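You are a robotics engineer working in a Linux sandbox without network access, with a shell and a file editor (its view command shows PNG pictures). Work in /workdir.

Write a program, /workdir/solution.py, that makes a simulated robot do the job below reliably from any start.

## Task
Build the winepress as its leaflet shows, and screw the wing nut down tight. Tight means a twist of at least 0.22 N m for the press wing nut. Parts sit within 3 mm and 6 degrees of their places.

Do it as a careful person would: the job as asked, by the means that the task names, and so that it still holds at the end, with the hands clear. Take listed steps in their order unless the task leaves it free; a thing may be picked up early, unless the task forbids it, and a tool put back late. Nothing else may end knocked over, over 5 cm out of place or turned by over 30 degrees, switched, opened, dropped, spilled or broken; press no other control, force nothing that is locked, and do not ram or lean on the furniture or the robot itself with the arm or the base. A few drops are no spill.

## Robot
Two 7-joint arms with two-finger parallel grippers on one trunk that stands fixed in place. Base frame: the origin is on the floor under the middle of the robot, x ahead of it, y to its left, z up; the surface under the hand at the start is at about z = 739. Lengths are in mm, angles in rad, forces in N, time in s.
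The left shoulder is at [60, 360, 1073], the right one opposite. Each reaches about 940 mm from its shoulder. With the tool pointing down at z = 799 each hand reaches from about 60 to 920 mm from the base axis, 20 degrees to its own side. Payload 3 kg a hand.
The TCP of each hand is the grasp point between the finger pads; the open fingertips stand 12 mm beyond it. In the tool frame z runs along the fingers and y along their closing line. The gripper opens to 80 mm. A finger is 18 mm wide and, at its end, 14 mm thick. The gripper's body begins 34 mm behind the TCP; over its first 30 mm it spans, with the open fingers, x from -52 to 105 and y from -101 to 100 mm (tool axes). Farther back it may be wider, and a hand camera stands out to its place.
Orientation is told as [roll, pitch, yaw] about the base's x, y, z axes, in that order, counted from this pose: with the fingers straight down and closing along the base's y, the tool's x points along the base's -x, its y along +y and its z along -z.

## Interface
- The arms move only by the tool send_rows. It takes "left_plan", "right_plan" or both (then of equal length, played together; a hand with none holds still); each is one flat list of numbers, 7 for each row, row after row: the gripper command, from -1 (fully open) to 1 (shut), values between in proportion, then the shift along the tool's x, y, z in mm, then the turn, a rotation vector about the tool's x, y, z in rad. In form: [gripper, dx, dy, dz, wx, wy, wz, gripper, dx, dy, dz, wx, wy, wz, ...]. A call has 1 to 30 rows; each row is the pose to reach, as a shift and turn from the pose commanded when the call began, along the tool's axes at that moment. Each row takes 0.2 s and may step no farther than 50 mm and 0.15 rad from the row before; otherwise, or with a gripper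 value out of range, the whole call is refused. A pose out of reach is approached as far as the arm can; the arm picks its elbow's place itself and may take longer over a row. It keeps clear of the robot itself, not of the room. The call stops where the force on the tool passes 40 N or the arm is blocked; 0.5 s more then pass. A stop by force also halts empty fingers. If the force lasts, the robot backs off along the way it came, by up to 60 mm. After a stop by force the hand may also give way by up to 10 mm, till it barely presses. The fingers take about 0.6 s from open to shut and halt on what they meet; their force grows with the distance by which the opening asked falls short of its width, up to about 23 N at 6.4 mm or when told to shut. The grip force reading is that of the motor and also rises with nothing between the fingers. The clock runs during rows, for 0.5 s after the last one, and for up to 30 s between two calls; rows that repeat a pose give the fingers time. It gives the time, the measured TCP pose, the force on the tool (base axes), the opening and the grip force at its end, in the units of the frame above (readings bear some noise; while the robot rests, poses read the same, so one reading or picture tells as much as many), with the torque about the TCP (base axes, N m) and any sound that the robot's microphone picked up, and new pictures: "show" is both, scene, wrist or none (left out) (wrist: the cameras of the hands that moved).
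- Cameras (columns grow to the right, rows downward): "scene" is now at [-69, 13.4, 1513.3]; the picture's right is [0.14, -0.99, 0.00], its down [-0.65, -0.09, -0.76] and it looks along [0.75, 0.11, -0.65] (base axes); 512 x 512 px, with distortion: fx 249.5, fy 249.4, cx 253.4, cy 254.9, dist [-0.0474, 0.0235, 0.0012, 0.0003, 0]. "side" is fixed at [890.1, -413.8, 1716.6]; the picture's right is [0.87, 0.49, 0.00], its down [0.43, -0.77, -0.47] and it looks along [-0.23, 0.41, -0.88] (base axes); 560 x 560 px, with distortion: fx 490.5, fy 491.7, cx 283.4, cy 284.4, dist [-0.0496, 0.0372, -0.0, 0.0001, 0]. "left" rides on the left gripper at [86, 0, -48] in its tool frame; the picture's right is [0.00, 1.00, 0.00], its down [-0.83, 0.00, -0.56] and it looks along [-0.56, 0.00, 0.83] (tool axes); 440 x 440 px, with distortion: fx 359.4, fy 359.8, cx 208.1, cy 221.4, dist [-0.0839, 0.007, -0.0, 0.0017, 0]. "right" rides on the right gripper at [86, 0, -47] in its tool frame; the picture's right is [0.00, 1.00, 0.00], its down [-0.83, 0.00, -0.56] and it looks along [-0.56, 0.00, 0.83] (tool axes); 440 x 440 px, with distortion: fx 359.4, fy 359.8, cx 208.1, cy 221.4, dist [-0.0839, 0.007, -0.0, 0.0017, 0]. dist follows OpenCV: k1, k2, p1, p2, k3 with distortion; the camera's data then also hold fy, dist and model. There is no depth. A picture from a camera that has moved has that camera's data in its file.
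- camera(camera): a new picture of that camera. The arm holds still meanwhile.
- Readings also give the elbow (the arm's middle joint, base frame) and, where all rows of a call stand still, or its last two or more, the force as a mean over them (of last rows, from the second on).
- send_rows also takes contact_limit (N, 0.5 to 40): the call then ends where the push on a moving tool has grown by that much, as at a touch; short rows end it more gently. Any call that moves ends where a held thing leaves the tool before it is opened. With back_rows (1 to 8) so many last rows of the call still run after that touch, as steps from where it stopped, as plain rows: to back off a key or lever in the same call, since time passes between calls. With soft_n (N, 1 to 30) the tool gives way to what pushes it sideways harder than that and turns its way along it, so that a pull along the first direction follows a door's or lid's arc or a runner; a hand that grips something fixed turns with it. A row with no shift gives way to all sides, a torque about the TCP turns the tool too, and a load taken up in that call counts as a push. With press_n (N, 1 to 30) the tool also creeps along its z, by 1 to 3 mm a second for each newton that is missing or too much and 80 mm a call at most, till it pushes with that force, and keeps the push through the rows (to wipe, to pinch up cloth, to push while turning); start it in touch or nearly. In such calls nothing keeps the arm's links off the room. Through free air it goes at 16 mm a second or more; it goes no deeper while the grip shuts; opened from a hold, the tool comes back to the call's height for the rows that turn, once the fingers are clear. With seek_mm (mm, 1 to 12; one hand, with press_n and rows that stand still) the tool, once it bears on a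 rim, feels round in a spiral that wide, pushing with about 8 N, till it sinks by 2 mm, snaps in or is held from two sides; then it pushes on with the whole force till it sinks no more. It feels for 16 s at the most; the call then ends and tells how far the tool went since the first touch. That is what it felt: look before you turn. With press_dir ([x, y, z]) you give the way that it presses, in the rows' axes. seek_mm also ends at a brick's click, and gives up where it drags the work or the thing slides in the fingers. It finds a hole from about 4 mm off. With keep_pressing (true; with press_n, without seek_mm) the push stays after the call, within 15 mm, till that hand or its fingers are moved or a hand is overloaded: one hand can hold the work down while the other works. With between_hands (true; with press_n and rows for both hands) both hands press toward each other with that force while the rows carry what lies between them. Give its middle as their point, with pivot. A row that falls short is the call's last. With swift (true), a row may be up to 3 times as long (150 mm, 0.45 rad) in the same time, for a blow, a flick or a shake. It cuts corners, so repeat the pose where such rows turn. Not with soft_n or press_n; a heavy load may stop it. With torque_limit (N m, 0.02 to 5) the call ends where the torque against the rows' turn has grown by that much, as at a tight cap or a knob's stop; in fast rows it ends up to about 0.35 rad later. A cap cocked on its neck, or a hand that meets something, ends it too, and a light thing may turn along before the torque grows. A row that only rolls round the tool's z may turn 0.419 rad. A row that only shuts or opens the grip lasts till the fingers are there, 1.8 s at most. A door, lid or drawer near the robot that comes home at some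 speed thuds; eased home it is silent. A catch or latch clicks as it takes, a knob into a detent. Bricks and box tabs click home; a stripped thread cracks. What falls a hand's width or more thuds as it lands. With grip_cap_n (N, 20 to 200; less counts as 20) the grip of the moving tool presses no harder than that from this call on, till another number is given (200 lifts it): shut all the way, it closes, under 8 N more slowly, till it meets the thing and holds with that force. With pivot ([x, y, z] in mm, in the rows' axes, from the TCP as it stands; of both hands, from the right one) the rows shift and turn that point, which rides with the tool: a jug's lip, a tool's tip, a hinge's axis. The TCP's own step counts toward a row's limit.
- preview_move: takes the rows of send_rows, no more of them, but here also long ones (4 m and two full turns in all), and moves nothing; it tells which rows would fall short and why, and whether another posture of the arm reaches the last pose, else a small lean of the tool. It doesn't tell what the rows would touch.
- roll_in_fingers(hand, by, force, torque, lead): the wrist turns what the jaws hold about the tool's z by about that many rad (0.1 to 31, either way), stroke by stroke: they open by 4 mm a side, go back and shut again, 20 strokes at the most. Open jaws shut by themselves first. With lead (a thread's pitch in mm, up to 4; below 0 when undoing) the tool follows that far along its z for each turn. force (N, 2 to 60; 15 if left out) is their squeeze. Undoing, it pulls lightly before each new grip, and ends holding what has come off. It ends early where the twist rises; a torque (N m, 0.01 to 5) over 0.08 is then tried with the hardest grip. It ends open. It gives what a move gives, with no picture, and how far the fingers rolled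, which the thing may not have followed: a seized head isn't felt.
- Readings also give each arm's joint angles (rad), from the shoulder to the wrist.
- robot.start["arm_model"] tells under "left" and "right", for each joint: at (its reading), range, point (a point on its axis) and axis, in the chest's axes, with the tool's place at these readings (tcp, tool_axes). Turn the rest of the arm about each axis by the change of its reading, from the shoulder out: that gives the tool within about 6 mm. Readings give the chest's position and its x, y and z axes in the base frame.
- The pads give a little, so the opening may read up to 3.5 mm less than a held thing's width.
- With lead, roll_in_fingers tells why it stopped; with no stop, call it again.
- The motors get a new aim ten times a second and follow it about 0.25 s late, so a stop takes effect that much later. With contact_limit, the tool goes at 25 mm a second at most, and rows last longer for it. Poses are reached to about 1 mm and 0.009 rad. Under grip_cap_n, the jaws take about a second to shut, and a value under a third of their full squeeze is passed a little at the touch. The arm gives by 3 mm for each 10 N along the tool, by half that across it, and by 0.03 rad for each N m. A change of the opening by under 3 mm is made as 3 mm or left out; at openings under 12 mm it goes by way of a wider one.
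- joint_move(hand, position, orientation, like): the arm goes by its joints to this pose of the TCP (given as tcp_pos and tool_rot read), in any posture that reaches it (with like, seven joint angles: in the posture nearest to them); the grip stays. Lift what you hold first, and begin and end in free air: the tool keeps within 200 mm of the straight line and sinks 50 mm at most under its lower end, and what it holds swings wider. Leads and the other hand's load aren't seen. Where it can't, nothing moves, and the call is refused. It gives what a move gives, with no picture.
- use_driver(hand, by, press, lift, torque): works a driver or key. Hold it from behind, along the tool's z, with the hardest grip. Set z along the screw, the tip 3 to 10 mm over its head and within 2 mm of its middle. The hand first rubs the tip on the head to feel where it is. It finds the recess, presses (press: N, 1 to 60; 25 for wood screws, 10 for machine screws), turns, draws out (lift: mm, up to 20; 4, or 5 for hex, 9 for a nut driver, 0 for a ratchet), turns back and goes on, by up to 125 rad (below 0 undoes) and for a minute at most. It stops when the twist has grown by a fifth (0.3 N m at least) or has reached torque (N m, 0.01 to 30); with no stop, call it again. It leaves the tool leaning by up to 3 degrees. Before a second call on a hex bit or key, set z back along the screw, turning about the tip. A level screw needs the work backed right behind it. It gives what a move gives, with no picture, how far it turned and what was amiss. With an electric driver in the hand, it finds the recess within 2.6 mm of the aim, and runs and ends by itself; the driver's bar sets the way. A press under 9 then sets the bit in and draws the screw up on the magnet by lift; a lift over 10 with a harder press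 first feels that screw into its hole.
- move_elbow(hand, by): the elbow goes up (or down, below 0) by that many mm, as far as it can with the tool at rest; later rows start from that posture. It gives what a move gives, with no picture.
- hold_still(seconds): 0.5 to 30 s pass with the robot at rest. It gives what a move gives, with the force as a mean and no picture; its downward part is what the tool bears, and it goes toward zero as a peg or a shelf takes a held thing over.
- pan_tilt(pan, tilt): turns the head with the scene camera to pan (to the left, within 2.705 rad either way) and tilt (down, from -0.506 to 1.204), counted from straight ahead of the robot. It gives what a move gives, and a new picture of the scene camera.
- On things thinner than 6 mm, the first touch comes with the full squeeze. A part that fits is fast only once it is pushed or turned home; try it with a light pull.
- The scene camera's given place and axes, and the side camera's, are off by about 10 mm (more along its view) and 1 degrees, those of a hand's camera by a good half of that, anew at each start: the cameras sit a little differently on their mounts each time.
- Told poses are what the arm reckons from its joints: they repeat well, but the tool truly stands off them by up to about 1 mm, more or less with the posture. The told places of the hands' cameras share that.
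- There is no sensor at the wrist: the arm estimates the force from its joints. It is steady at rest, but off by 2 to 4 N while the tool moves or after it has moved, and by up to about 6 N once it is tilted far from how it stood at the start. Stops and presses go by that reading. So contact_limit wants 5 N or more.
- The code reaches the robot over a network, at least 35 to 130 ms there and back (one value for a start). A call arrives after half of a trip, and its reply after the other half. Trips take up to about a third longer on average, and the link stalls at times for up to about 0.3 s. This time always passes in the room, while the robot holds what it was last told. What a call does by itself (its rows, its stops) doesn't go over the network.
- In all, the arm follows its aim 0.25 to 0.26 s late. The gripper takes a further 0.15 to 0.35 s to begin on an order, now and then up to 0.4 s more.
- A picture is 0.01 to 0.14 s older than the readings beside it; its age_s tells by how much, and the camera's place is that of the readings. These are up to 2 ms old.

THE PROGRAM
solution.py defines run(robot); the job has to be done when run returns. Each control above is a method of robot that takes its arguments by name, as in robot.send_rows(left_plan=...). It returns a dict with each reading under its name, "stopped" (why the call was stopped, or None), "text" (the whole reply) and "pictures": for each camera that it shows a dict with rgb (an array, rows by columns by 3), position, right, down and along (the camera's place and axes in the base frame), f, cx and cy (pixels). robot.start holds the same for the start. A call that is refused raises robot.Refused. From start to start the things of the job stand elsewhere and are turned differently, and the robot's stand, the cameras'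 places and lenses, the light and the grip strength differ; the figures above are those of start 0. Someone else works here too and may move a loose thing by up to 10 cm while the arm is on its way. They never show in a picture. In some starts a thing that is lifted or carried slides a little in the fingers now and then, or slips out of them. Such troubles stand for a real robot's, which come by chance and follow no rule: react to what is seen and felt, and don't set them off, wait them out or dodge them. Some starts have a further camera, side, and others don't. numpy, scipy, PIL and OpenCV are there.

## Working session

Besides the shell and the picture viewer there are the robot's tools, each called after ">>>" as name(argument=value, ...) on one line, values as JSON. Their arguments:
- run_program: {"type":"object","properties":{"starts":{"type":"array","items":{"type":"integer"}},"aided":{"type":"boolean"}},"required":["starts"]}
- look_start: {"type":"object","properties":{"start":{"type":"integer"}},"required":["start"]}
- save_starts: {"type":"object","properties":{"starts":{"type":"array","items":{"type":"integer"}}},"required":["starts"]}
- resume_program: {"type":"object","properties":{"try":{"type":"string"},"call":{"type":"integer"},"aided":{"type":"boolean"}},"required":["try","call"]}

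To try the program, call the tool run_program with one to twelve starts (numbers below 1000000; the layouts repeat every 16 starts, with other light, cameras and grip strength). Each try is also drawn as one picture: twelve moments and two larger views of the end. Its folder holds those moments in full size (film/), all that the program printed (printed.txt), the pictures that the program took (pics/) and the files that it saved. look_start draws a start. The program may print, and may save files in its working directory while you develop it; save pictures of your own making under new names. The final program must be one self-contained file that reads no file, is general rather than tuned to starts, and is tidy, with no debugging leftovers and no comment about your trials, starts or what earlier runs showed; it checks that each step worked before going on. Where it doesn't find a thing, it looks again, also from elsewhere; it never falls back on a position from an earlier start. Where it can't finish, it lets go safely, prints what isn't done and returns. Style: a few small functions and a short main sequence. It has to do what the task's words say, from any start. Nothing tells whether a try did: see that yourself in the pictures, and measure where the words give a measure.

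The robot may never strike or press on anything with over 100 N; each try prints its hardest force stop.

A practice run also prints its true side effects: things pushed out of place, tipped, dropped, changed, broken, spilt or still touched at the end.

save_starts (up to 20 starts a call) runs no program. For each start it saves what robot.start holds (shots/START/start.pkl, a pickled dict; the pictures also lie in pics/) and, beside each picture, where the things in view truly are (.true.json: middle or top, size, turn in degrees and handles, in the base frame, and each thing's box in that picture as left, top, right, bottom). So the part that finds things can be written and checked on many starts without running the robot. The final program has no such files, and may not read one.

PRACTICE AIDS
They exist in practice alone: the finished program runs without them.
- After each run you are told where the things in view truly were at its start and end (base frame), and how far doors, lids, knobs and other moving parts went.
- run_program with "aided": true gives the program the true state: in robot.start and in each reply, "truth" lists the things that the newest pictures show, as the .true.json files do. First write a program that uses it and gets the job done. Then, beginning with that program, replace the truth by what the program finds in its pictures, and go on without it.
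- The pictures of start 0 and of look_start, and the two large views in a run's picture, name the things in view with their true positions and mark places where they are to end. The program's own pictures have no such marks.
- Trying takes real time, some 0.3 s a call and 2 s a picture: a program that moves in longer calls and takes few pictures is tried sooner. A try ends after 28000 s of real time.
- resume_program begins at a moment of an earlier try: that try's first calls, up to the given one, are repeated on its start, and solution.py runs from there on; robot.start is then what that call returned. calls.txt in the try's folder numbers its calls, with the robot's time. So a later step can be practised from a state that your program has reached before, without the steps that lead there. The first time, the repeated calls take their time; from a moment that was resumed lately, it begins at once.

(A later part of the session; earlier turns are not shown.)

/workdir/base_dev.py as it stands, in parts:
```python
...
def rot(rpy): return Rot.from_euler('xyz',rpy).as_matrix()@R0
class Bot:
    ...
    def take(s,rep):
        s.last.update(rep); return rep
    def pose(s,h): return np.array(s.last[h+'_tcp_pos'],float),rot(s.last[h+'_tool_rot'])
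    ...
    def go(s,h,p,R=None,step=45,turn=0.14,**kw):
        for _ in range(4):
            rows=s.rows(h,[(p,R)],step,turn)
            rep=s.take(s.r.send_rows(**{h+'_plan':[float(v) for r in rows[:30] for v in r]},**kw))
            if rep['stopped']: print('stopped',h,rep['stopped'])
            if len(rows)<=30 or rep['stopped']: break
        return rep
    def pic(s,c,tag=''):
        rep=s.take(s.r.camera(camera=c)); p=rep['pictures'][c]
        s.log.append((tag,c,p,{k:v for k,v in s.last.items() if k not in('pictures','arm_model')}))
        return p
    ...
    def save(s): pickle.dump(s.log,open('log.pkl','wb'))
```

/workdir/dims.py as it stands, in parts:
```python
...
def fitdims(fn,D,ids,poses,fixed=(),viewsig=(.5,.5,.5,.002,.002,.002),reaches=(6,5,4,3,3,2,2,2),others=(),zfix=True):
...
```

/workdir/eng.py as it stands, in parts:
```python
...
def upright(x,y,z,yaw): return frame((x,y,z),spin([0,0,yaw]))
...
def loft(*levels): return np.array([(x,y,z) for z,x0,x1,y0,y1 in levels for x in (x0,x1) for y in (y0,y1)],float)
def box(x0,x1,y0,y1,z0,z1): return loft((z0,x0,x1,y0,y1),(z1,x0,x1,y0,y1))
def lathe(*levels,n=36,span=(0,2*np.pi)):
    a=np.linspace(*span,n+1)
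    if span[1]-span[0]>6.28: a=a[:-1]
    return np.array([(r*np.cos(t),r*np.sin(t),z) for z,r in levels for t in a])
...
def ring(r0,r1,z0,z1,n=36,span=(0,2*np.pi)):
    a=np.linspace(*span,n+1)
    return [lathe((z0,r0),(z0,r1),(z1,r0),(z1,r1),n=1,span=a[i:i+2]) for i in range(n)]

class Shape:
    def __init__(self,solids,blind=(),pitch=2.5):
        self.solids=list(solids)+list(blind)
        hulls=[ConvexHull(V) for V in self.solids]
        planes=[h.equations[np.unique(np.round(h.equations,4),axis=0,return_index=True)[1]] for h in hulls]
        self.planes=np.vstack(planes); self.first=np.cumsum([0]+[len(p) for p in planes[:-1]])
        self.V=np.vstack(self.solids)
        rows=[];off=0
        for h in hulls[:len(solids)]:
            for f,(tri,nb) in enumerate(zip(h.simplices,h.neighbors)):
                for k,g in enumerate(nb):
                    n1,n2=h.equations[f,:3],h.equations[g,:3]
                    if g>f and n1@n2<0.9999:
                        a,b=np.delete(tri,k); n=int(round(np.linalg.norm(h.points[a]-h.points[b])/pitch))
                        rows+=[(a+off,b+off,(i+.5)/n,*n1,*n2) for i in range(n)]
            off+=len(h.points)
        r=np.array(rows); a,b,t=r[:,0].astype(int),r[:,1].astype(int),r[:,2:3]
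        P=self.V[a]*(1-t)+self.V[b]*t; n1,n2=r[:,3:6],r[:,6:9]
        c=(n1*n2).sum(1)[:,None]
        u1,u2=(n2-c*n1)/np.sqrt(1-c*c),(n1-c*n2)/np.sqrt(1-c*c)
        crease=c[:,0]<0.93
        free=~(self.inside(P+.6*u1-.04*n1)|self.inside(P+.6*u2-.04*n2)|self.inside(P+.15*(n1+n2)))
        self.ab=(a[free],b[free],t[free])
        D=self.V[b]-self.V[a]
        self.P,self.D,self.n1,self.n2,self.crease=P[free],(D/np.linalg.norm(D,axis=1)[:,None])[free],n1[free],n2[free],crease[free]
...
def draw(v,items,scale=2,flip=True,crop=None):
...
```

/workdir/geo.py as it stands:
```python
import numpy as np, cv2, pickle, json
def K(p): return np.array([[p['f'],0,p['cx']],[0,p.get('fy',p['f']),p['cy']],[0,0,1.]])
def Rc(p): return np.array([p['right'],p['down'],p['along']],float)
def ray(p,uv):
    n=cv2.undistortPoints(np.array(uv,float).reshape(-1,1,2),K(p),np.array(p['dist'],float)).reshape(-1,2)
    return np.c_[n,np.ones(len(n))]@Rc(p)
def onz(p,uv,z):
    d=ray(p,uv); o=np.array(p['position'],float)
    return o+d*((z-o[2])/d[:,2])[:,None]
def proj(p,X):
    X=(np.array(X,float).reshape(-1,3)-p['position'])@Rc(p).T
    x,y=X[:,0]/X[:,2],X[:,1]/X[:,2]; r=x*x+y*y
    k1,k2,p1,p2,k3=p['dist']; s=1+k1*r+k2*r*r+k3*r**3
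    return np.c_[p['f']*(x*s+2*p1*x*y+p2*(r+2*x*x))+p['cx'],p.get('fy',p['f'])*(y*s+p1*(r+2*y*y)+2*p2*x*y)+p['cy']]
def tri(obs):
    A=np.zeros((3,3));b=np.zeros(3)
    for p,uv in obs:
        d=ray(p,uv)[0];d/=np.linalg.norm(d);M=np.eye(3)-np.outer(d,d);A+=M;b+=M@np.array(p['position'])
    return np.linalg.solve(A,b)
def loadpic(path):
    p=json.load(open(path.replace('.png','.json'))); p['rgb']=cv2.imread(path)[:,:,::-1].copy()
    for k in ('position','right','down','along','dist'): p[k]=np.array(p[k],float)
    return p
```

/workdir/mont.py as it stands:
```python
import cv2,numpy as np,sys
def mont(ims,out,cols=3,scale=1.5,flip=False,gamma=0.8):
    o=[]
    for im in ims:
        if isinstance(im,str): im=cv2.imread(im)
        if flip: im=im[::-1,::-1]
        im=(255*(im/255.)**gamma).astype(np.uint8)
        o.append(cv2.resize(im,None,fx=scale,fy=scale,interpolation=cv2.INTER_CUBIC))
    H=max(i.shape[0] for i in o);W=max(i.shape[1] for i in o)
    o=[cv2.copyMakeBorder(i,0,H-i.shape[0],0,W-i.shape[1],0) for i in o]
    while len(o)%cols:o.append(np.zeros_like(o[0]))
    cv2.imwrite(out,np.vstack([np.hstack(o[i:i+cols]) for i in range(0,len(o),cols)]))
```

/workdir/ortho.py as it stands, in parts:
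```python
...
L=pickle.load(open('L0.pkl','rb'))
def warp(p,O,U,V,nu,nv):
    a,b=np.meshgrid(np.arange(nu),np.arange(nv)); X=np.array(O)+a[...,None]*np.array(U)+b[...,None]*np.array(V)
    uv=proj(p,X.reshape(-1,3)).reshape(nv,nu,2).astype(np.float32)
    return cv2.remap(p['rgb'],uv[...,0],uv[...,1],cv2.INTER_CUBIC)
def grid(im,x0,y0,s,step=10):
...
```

View /workdir/v/a.png

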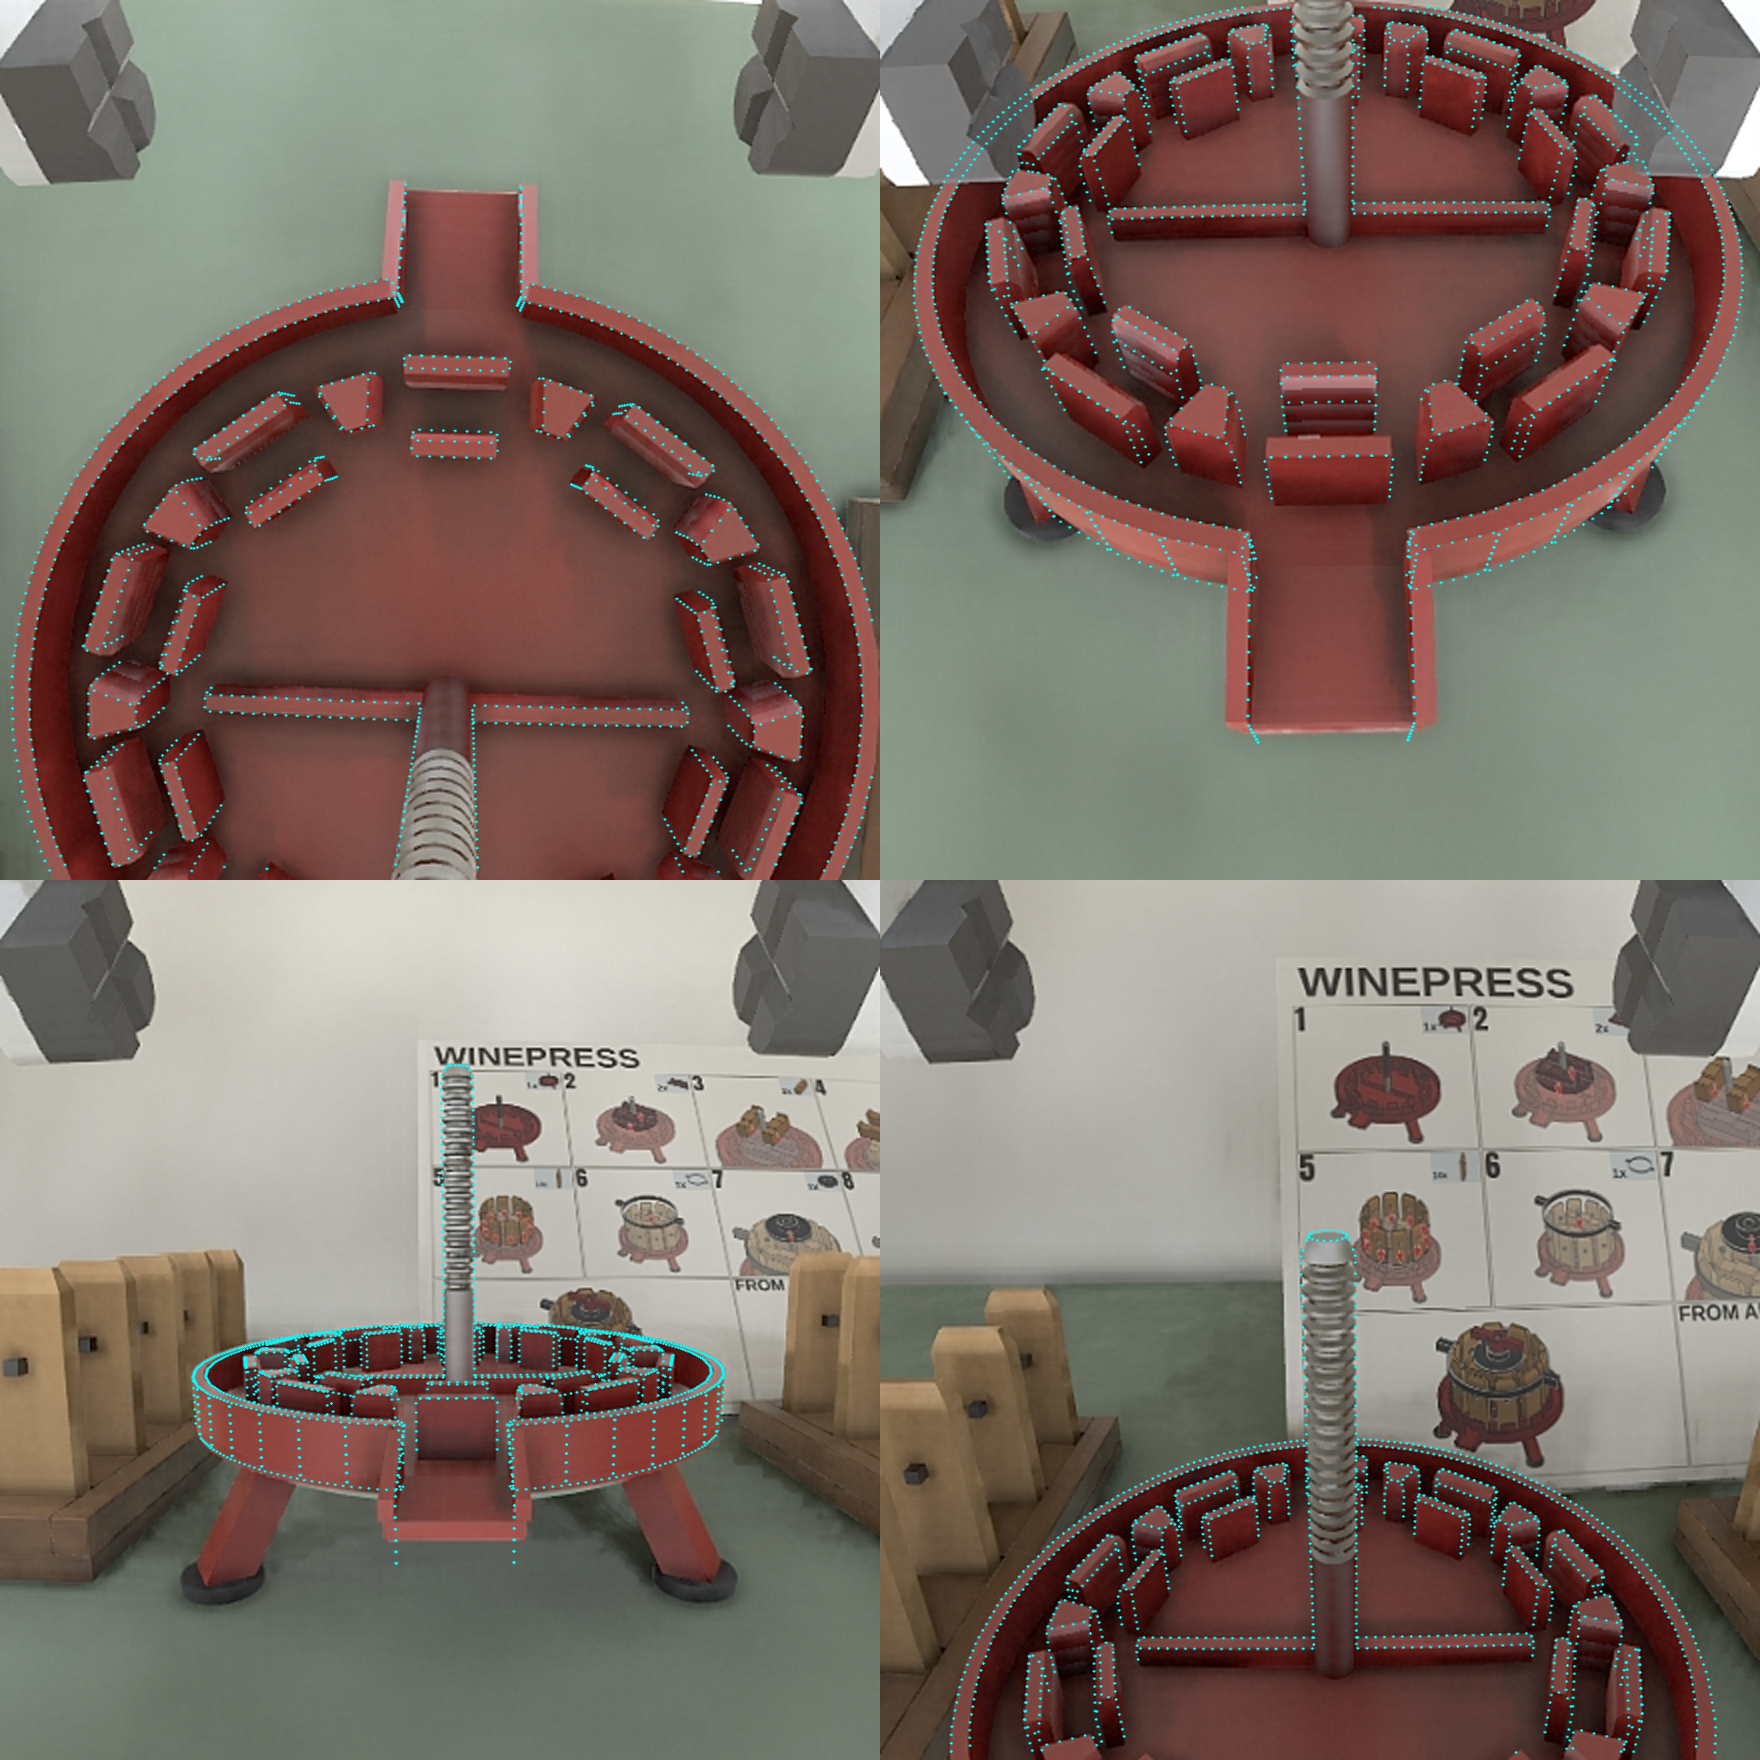

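```bash
cd /workdir; python3 -c "
from ortho import *
from mont import mont
c=np.array([719.2,100.64])
a=grid(warp(L[11][2],[c[0]-95,c[1]-32,817],[.1,0,0],[0,.1,0],500,640),-95,-32,(.1,.1),5)
b=grid(warp(L[12][2],[c[0]-95,c[1]+11,825],[.1,0,0],[0,0,-.1],500,320),-95,825,(.1,-.1),5)
b2=grid(warp(L[12][2],[c[0]-95,c[1]-9,825],[.1,0,0],[0,0,-.1],500,320),-95,825,(.1,-.1),5)
d=grid(warp(L[13][2],[c[0]-63.8,c[1]-30,835],[0,.1,0],[0,0,-.1],600,640),-30,835,(.1,-.1),5)
cv2.imwrite('v/a.png',np.hstack([a,np.vstack([b,b2]),d]))
"
```

```text
(no output)
```

View /workdir/v/a.png

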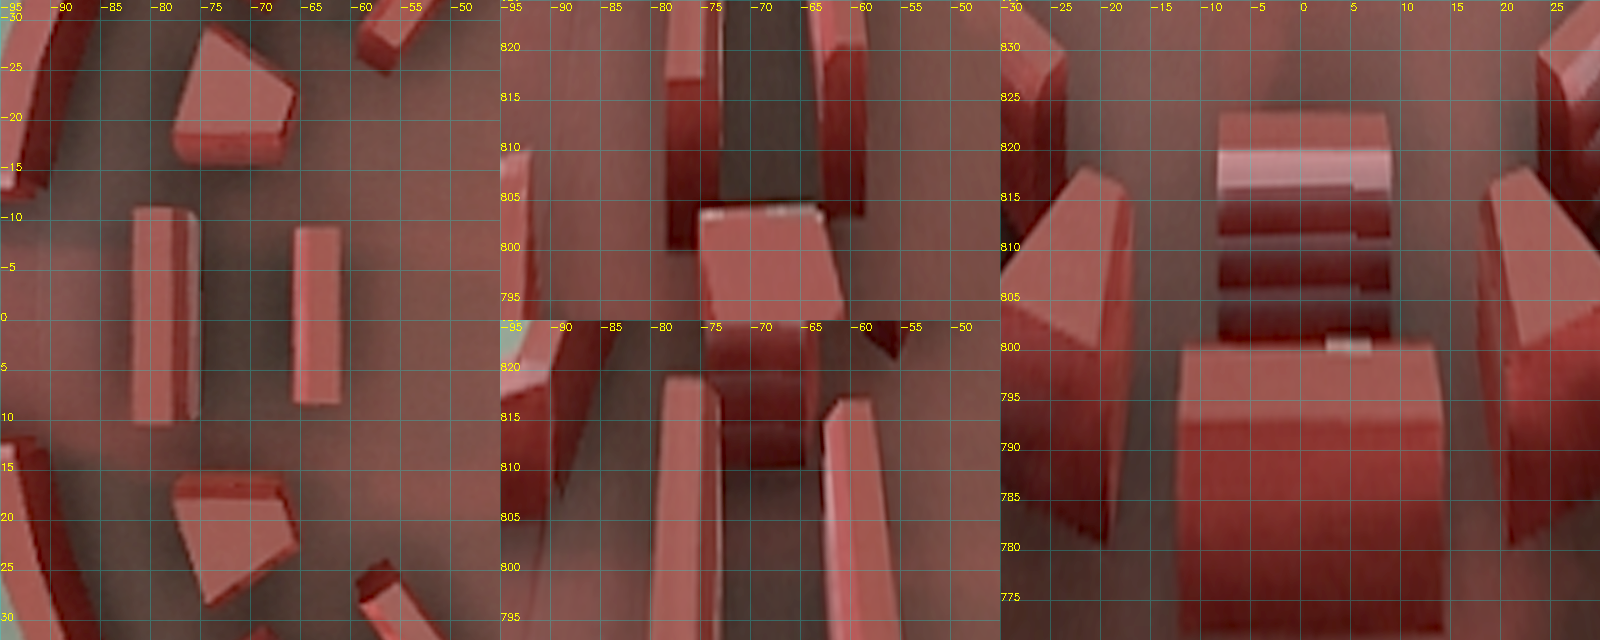

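```bash
cd /workdir; sed -i 's/P+.6\*u1-.04\*n1/P+.6*u1-.15*n1/; s/P+.6\*u2-.04\*n2/P+.6*u2-.15*n2/' eng.py; cat > d2.py <<'EOF'
from dims import *
import dims
D=dict(ri=93,ro=97,zb=795.5,zr=813.2,zf=800,zs=817,i0=58,i1=63.6,iw=8.8,o0=74.4,o1=80,ow=11,ch=3,c=1.6,w0=66.5,w1=77.4,wa=2.3,wb=5.7,e=1.5,rw=2,rl=55,zrib=806,sr=6,zt=922,sc=4.5,st=4.2,si=12.5,so=15.5,sl=121,sz1=803,sz0=792)
D,p,V,S=fitdims(base,D,[2,3,4,5,6,7,8,9,10,13,14,15],[[719.2,100.64,0,0]],fixed=('ch',),reaches=(2,2,1.5,1.5,1.5))
B=(S,upright(*p[0]))
ims=[draw(V[i],[B],crop=600) for i in (8,9)]
def stave(d):
    g=type('o',(),d)
    return [loft((0,-g.t,g.t,-g.w,g.w),(g.h-g.c,-g.t,g.t,-g.w,g.w),(g.h,-g.tt,g.tt,-g.tw,g.tw)),box(-g.s,g.s,-g.sw,g.sw,g.s0,g.s1)],[box(-30,30,-30,30,-5,g.rack)]
D=dict(t=5,w=17,h=98,c=10,tt=2,tw=13,s=11,sw=3.5,s0=58,s1=65,rack=18)
n=39
D,p,V,S=fitdims(stave,D,[16,17,4,n+12],[[698,258,749,0],[748,258,749,0]],fixed=('rack',))
ims+=[draw(V[i],[(S,upright(*q)) for q in p],crop=600) for i in (0,1)]
D,p,V,S=fitdims(stave,D,[n+14,n+15,27,22],[[615,-104,749,0.07],[665,-100,749,0.07],[715,-97,749,0.07]],fixed=('rack',))
ims+=[draw(V[i],[(S,upright(*q)) for q in p],crop=600) for i in (0,1)]
mont(ims,'v/a.png',3,1,gamma=1)
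def notched(g,y0,y1,z0):
    S=[box(-g.l,g.l,y0,y1,z0,g.zn),loft((g.zn-1,-g.m0,g.m0,y0,y1),(g.zn,-g.m0,g.m0,y0,y1),(g.h,-g.m1,g.m1,y0,y1))]
    for s in(-1,1): S.append(loft((g.zn-1,s*g.e0,s*g.l,y0,y1),(g.zn,s*g.e0,s*g.l,y0,y1),(g.h,s*g.e1,s*g.l,y0,y1)))
    return S
def block(d):
    g=type('o',(),d); return notched(g,-g.w,g.w,0),[]
D=dict(l=42,w=10,zn=24,h=30,m0=15.5,m1=13.5,e0=37,e1=39)
D,p,V,S=fitdims(block,D,[28,29,n+19,n+16],[[807,-278,739,-.21],[806,-223,739,.14],[771,-175,739,.05]])
ims=[draw(V[i],[(S,upright(*q)) for q in p],crop=600) for i in (0,2)]
def board(d):
    g=type('o',(),d); S=notched(g,g.y0,g.y1,g.t-1)
    a0=np.arcsin(g.y/g.R); a=np.linspace(a0,np.pi-a0,25); arc=np.c_[g.R*np.cos(a),g.R*np.sin(a)]
    ex=lambda q:np.array([(x,y,z) for x,y in q for z in(0,g.t)])
    S+=[ex([*arc[:12],(g.n0,g.y),(g.n1,g.nd)]),ex([*arc[13:],(-g.n0,g.y),(-g.n1,g.nd)]),ex([*arc[11:14],(g.n1,g.nd),(-g.n1,g.nd)])]
    return S,[]
D=dict(l=42,y0=15.5,y1=35.5,zn=28,h=34,m0=15.5,m1=13.5,e0=37,e1=39,t=12,R=56.6,y=2.5,n0=7.5,n1=6,nd=7)
P=[[560-29.5,-244-.5,739,np.radians(-89)],[661-29.5*np.sin(np.radians(77)),-220-29.5*np.cos(np.radians(77)),739,np.radians(-77)]]
D,p,V,S=fitdims(board,D,[25,26,27,n+16,n+17],P,fixed=('y',))
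ims+=[draw(V[i],[(S,upright(*q)) for q in p],crop=600) for i in (0,1,2,3)]
mont(ims,'v/b.png',3,1,gamma=1)
EOF
time python3 d2.py
```

```text
median 0.19844808368141595 21546
{'ri': 92.93, 'ro': 97.08, 'zb': 796.41, 'zr': 813.34, 'zf': 800.18, 'zs': 816.44, 'i0': 58.29, 'i1': 62.92, 'iw': 9.0, 'o0': 73.91, 'o1': 79.27, 'ow': 11.04, 'ch': 3.0, 'c': 1.32, 'w0': 66.62, 'w1': 77.35, 'wa': 2.28, 'wb': 5.67, 'e': 1.17, 'rw': 2.0, 'rl': 55.25, 'zrib': 806.1, 'sr': 5.99, 'zt': 922.11, 'sc': 4.52, 'st': 4.18, 'si': 13.24, 'so': 16.89, 'sl': 120.63, 'sz1': 803.49, 'sz0': 793.54}
[[ 7.1939e+02  1.0083e+02  0.0000e+00 -7.0000e-02]]
view rms [0.2867 0.4518 0.4333 0.0014 0.0008 0.0005]
median 0.1322850647784709 796
{'t': 5.05, 'w': 17.07, 'h': 100.58, 'c': 9.19, 'tt': 1.96, 'tw': 13.05, 's': 10.27, 'sw': 2.86, 's0': 62.44, 's1': 62.48, 'rack': 18.0}
[[ 6.9832e+02  2.5922e+02  7.4900e+02 -2.2000e-01]
 [ 7.4821e+02  2.5867e+02  7.4900e+02 -4.0000e-01]]
view rms [0.1232 0.109  0.0281 0.0005 0.0004 0.0003]
median 0.16381285879913457 1293
{'t': 5.02, 'w': 17.29, 'h': 99.4, 'c': 8.94, 'tt': 2.07, 'tw': 13.25, 's': 10.87, 'sw': 3.09, 's0': 61.62, 's1': 61.62, 'rack': 18.0}
[[ 615.73 -101.89  748.99    3.64]
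 [ 665.98  -98.88  749.      3.5 ]
 [ 716.28  -95.73  749.01    3.32]]
view rms [0.2638 0.1852 0.0709 0.0006 0.001  0.0004]
median 0.2833325293746716 1896
{'l': 42.39, 'w': 10.1, 'zn': 24.93, 'h': 29.99, 'm0': 15.24, 'm1': 14.24, 'e0': 37.2, 'e1': 38.35}
[[ 807.46 -276.3   738.99  -12.33]
 [ 807.11 -221.04  739.01    7.82]
 [ 771.98 -172.83  739.02    3.53]]
view rms [0.2949 0.3863 0.14   0.0017 0.0011 0.0004]
median 0.32394191562409697 2385
{'l': 42.38, 'y0': 15.56, 'y1': 35.73, 'zn': 29.13, 'h': 34.13, 'm0': 15.25, 'm1': 14.43, 'e0': 36.35, 'e1': 42.34, 't': 13.77, 'R': 56.55, 'y': 2.5, 'n0': 8.05, 'n1': 5.02, 'nd': 8.23}
[[ 530.93 -242.49  738.99  -89.06]
 [ 634.03 -224.    739.03  -77.3 ]]
view rms [0.2464 0.359  0.0639 0.0012 0.0007 0.0005]
real	0m5.687s
user	0m10.068s
sys	0m0.272s
```

View /workdir/v/a.png

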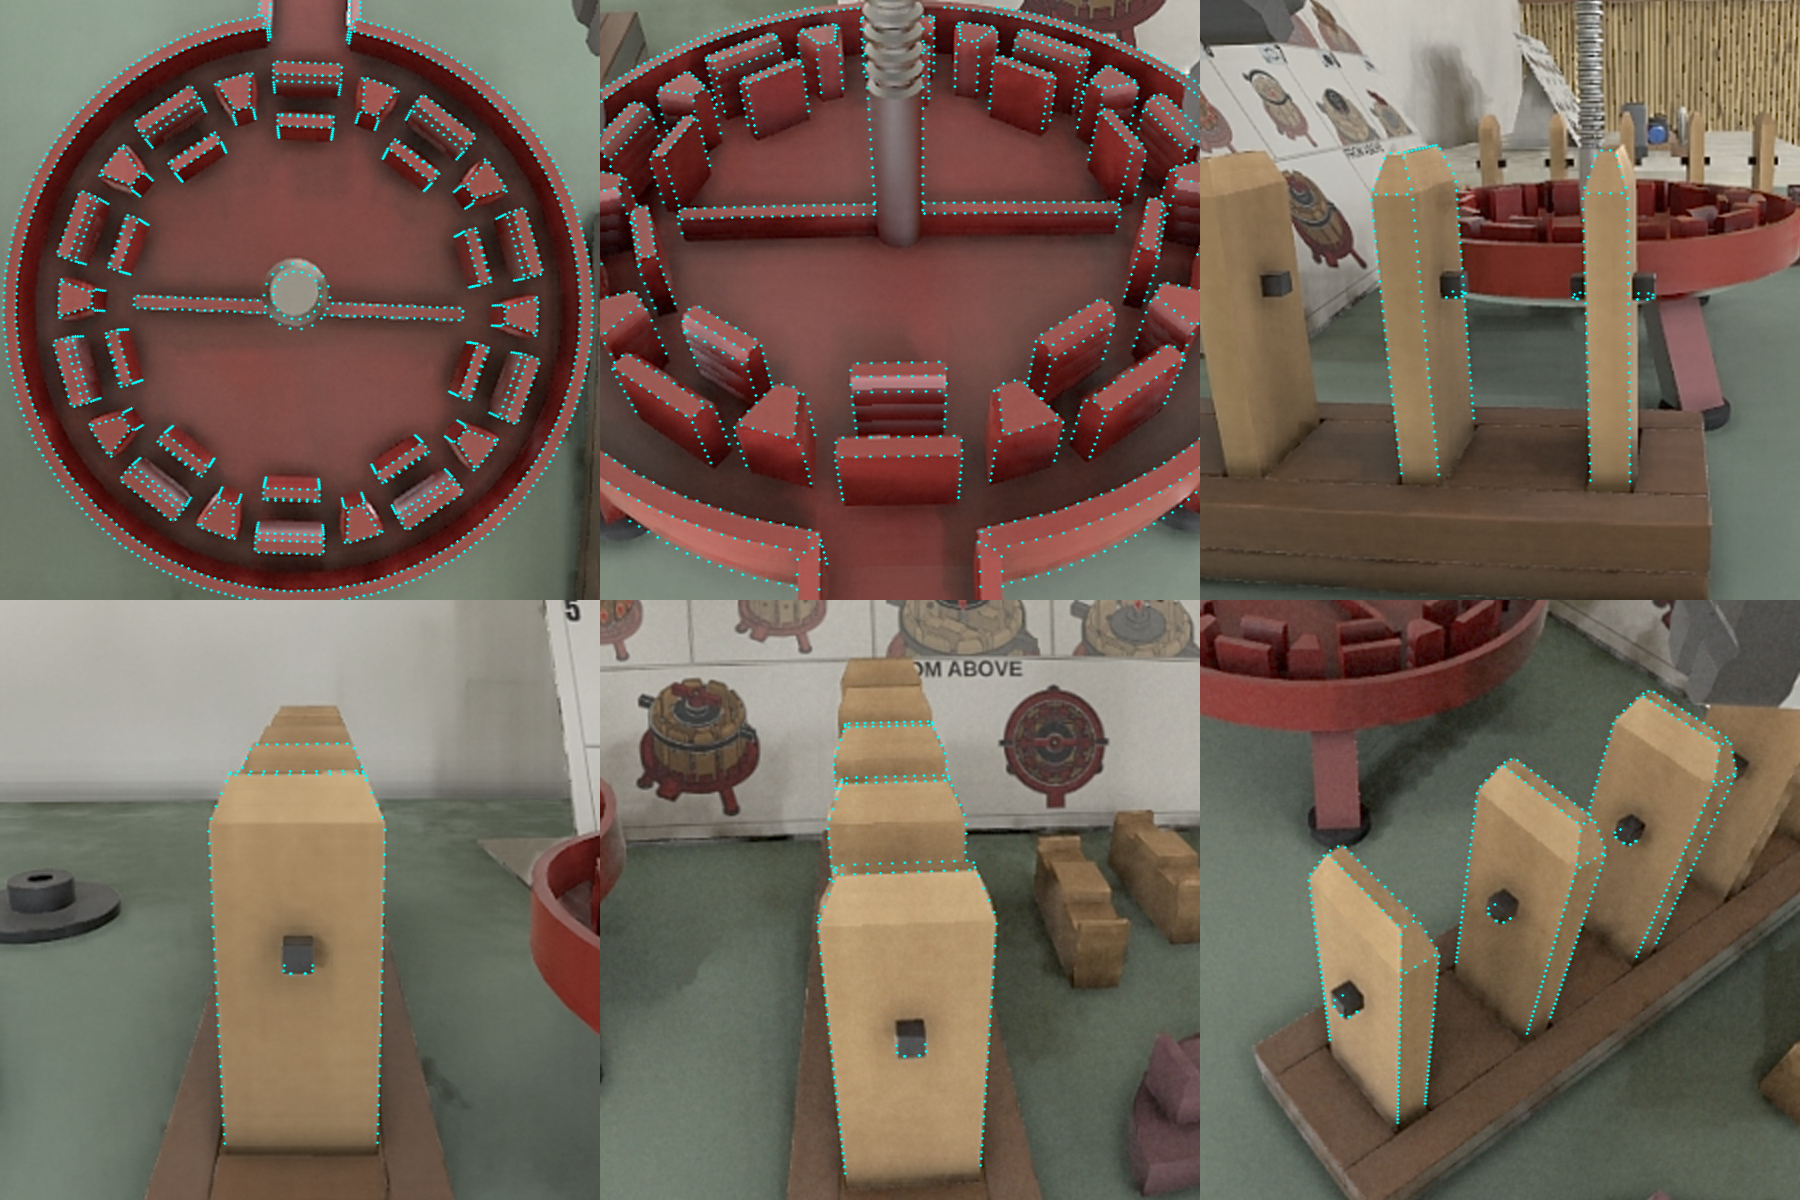

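View /workdir/v/b.png

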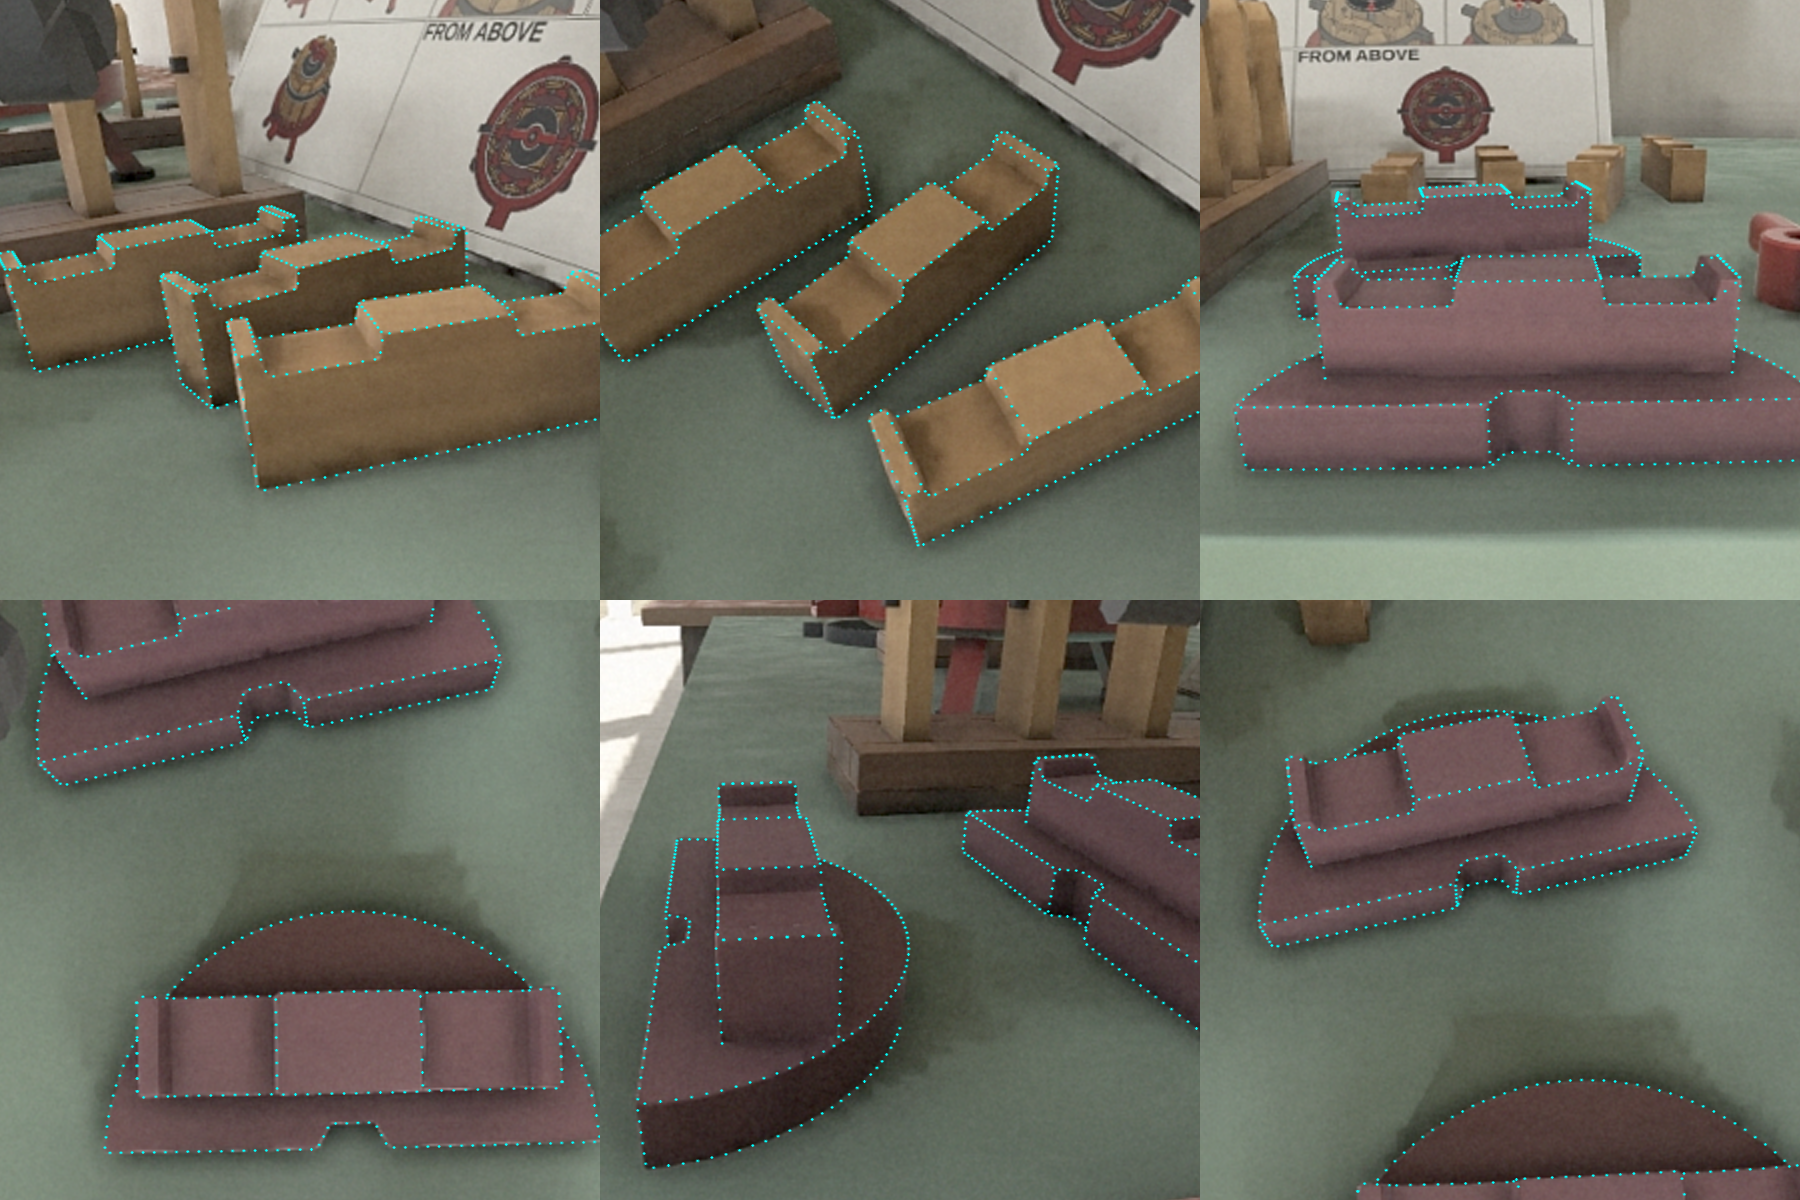

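```bash
cd /workdir; cat > d3.py <<'EOF'
from dims import *
from geo import onz
G=lambda d:type('o',(),d)
def stave(d):
    g=G(d)
    return [loft((0,-g.t,g.t,-g.w,g.w),(g.h-g.c,-g.t,g.t,-g.w,g.w),(g.h,-g.tt,g.tt,-g.tw,g.tw)),box(-g.s,g.s,-g.sw,g.sw,g.s0,g.s1)],[box(-30,30,-30,30,-5,g.rack)]
def notched(g,y0,y1,z0):
    S=[box(-g.l,g.l,y0,y1,z0,g.zn),loft((g.zn-1,-g.m0,g.m0,y0,y1),(g.zn,-g.m0,g.m0,y0,y1),(g.h,-g.m1,g.m1,y0,y1))]
    for s in(-1,1): S.append(loft((g.zn-1,s*g.e0,s*g.l,y0,y1),(g.zn,s*g.e0,s*g.l,y0,y1),(g.h,s*g.e1,s*g.l,y0,y1)))
    return S
def block(d):
    g=G(d); return notched(g,-g.w,g.w,0),[]
def board(d):
    g=G(d); S=notched(g,g.y0,g.y1,g.t-1)
    a0=np.arcsin(g.y/g.R); a=np.linspace(a0,np.pi-a0,25); arc=np.c_[g.R*np.cos(a),g.R*np.sin(a)]
    ex=lambda q:np.array([(x,y,z) for x,y in q for z in(0,g.t)])
    S+=[ex([*arc[:12],(g.n0,g.y),(g.n1,g.nd)]),ex([*arc[13:],(-g.n0,g.y),(-g.n1,g.nd)]),ex([*arc[11:14],(g.n1,g.nd),(-g.n1,g.nd)])]
    return S,[]
def hoop(d):
    g=G(d); return ring(g.ri,g.ro,0,g.h,48)+[box(s*(g.ro-1),s*g.l,-g.w,g.w,g.z0,g.z1) for s in(-1,1)],[]
def plate(d):
    g=G(d); return [lathe((0,g.R),(g.t,g.R))]+ring(g.ri,g.r,g.t-1,g.h,20),[]
def nut(d):
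    g=G(d); return ring(g.ri,g.r,0,g.h,20)+[box(s*(g.r-2),s*g.l,-g.w,g.w,g.z0,g.z1) for s in(-1,1)],[]
n=39
if __name__=='__main__':
  from geo import tri
  f=lambda x,y,s,ox,oy:(439-((x-ox+.5)/s-.5),439-((y-oy+.5)/s-.5))
  nutp=tri([(L[n+18][2],f(986,299,1.5,660,0)),(L[22][2],f(1687,214,1.1,1452,0))]);print(nutp)
  pl=tri([(L[n+21][2],f(1015,902,1.5,660,660)),(L[n+20][2],f(396,737,1.5,0,660))]);print(pl, onz(L[n+21][2],[f(1015,902,1.5,660,660)],761))
  ims=[]
  D,p,V,S=fitdims(hoop,dict(ri=76,ro=80,h=16,l=106,w=6,z0=0,z1=16),[18,19,n+20],[[721,433,739,np.radians(-22)]],reaches=(8,6,4,3,2,2))
  ims+=[draw(V[i],[(S,upright(*q)) for q in p],crop=600) for i in (0,1)]
  D,p,V,S=fitdims(plate,dict(R=35,t=6,ri=7,r=15,h=22),[20,21,n+21,n+20],[[pl[0],pl[1],739,0]],reaches=(8,8,6,6,4,3,2,2))
  ims+=[draw(V[i],[(S,upright(*q)) for q in p],crop=600) for i in (0,1)]
  D,p,V,S=fitdims(nut,dict(ri=7,r=15,h=24,l=44,w=6,z0=9,z1=24),[22,23,24,n+18,n+17],[[nutp[0],nutp[1],739,0]],reaches=(8,8,6,6,4,3,2,2))
  ims+=[draw(V[i],[(S,upright(*q)) for q in p],crop=600) for i in (0,1)]
  mont(ims,'v/a.png',3,.9,gamma=1)
EOF
time python3 d3.py
```

```text
[ 639.97538256 -333.09211394  761.64507684]
[914.71048015 397.18060097 759.32638631] [[913.36459178 397.83287625 761.        ]]
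median 0.38632355117030176 1864
{'ri': 77.85, 'ro': 80.4, 'h': 15.72, 'l': 106.36, 'w': 5.58, 'z0': 1.07, 'z1': 16.12}
[[722.8  432.67 739.02 -22.01]]
view rms [4.783e-01 7.219e-01 1.417e-01 2.500e-03 1.800e-03 3.000e-04]
median 0.3553448237997193 1290
{'R': 40.71, 't': 6.28, 'ri': 6.69, 'r': 17.55, 'h': 20.73}
[[915.71 397.7  739.02   4.13]]
view rms [1.351e-01 5.368e-01 7.790e-02 1.700e-03 4.000e-04 1.000e-04]
median 0.5969413747500969 1271
{'ri': 6.41, 'r': 15.06, 'h': 22.32, 'l': 41.64, 'w': 5.52, 'z0': 8.61, 'z1': 21.12}
[[ 639.64 -331.82  739.03    2.6 ]]
view rms [1.258e-01 9.350e-02 3.910e-02 3.000e-04 3.000e-04 1.000e-04]
real	0m2.326s
user	0m3.204s
sys	0m0.167s
```

View /workdir/v/a.png

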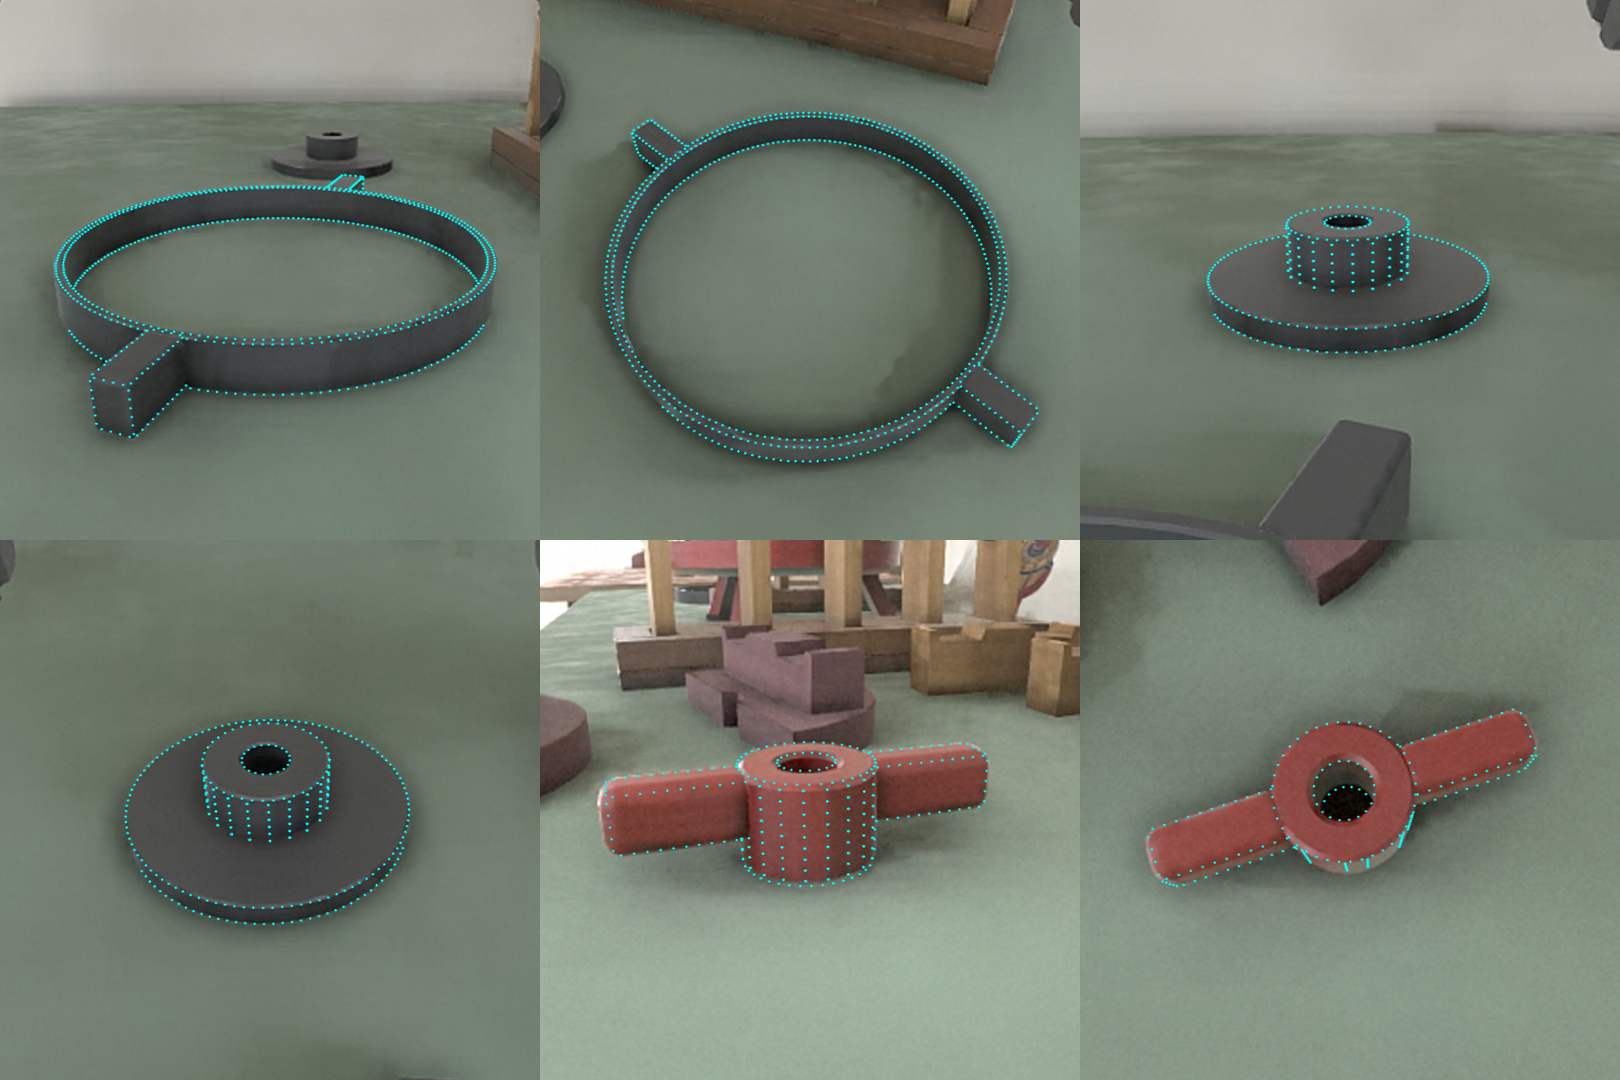

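```bash
cd /workdir
cp base_dev.py solution.py; cat >> solution.py <<'EOF'
def run(robot):
    b=Bot(robot)
    def look(h,t,d,rpy,test=False):
        R=rot(rpy); along=R@np.array([-0.5624,0,0.8269])
        p=np.array(t,float)-d*along-R@np.array([86,0,-48.])
        b.go(h,p,R)
        def err():
            q,Q=b.pose(h); return np.round(q-p,1),np.round(Rot.from_matrix(Q@R.T).as_rotvec(),3)
        e=[err()]
        b.take(robot.hold_still(seconds=0.5)); e.append(err())
        if test:
            b.take(robot.hold_still(seconds=1)); e.append(err())
            for i in range(3):
                b.go(h,p,R); e.append(err())
            for x in e: print(x)
            print()
        b.pic(h,'over')
    test=robot.start['right_tcp_pos'][0]%3<0.6
    b.go('right',[550,-400,1130]); b.go('left',[550,400,1130])
    look('left',[750,430,750],460,[0,.3,0],test)
    look('left',[750,150,750],460,[0,.3,0],test)
    b.go('left',[500,450,1130],rot([0,0,0]))
    look('right',[720,-300,750],460,[0,.3,0],test)
    look('right',[720,-80,750],460,[0,.3,0])
    b.save()
EOF
```

```text
(no output)
```

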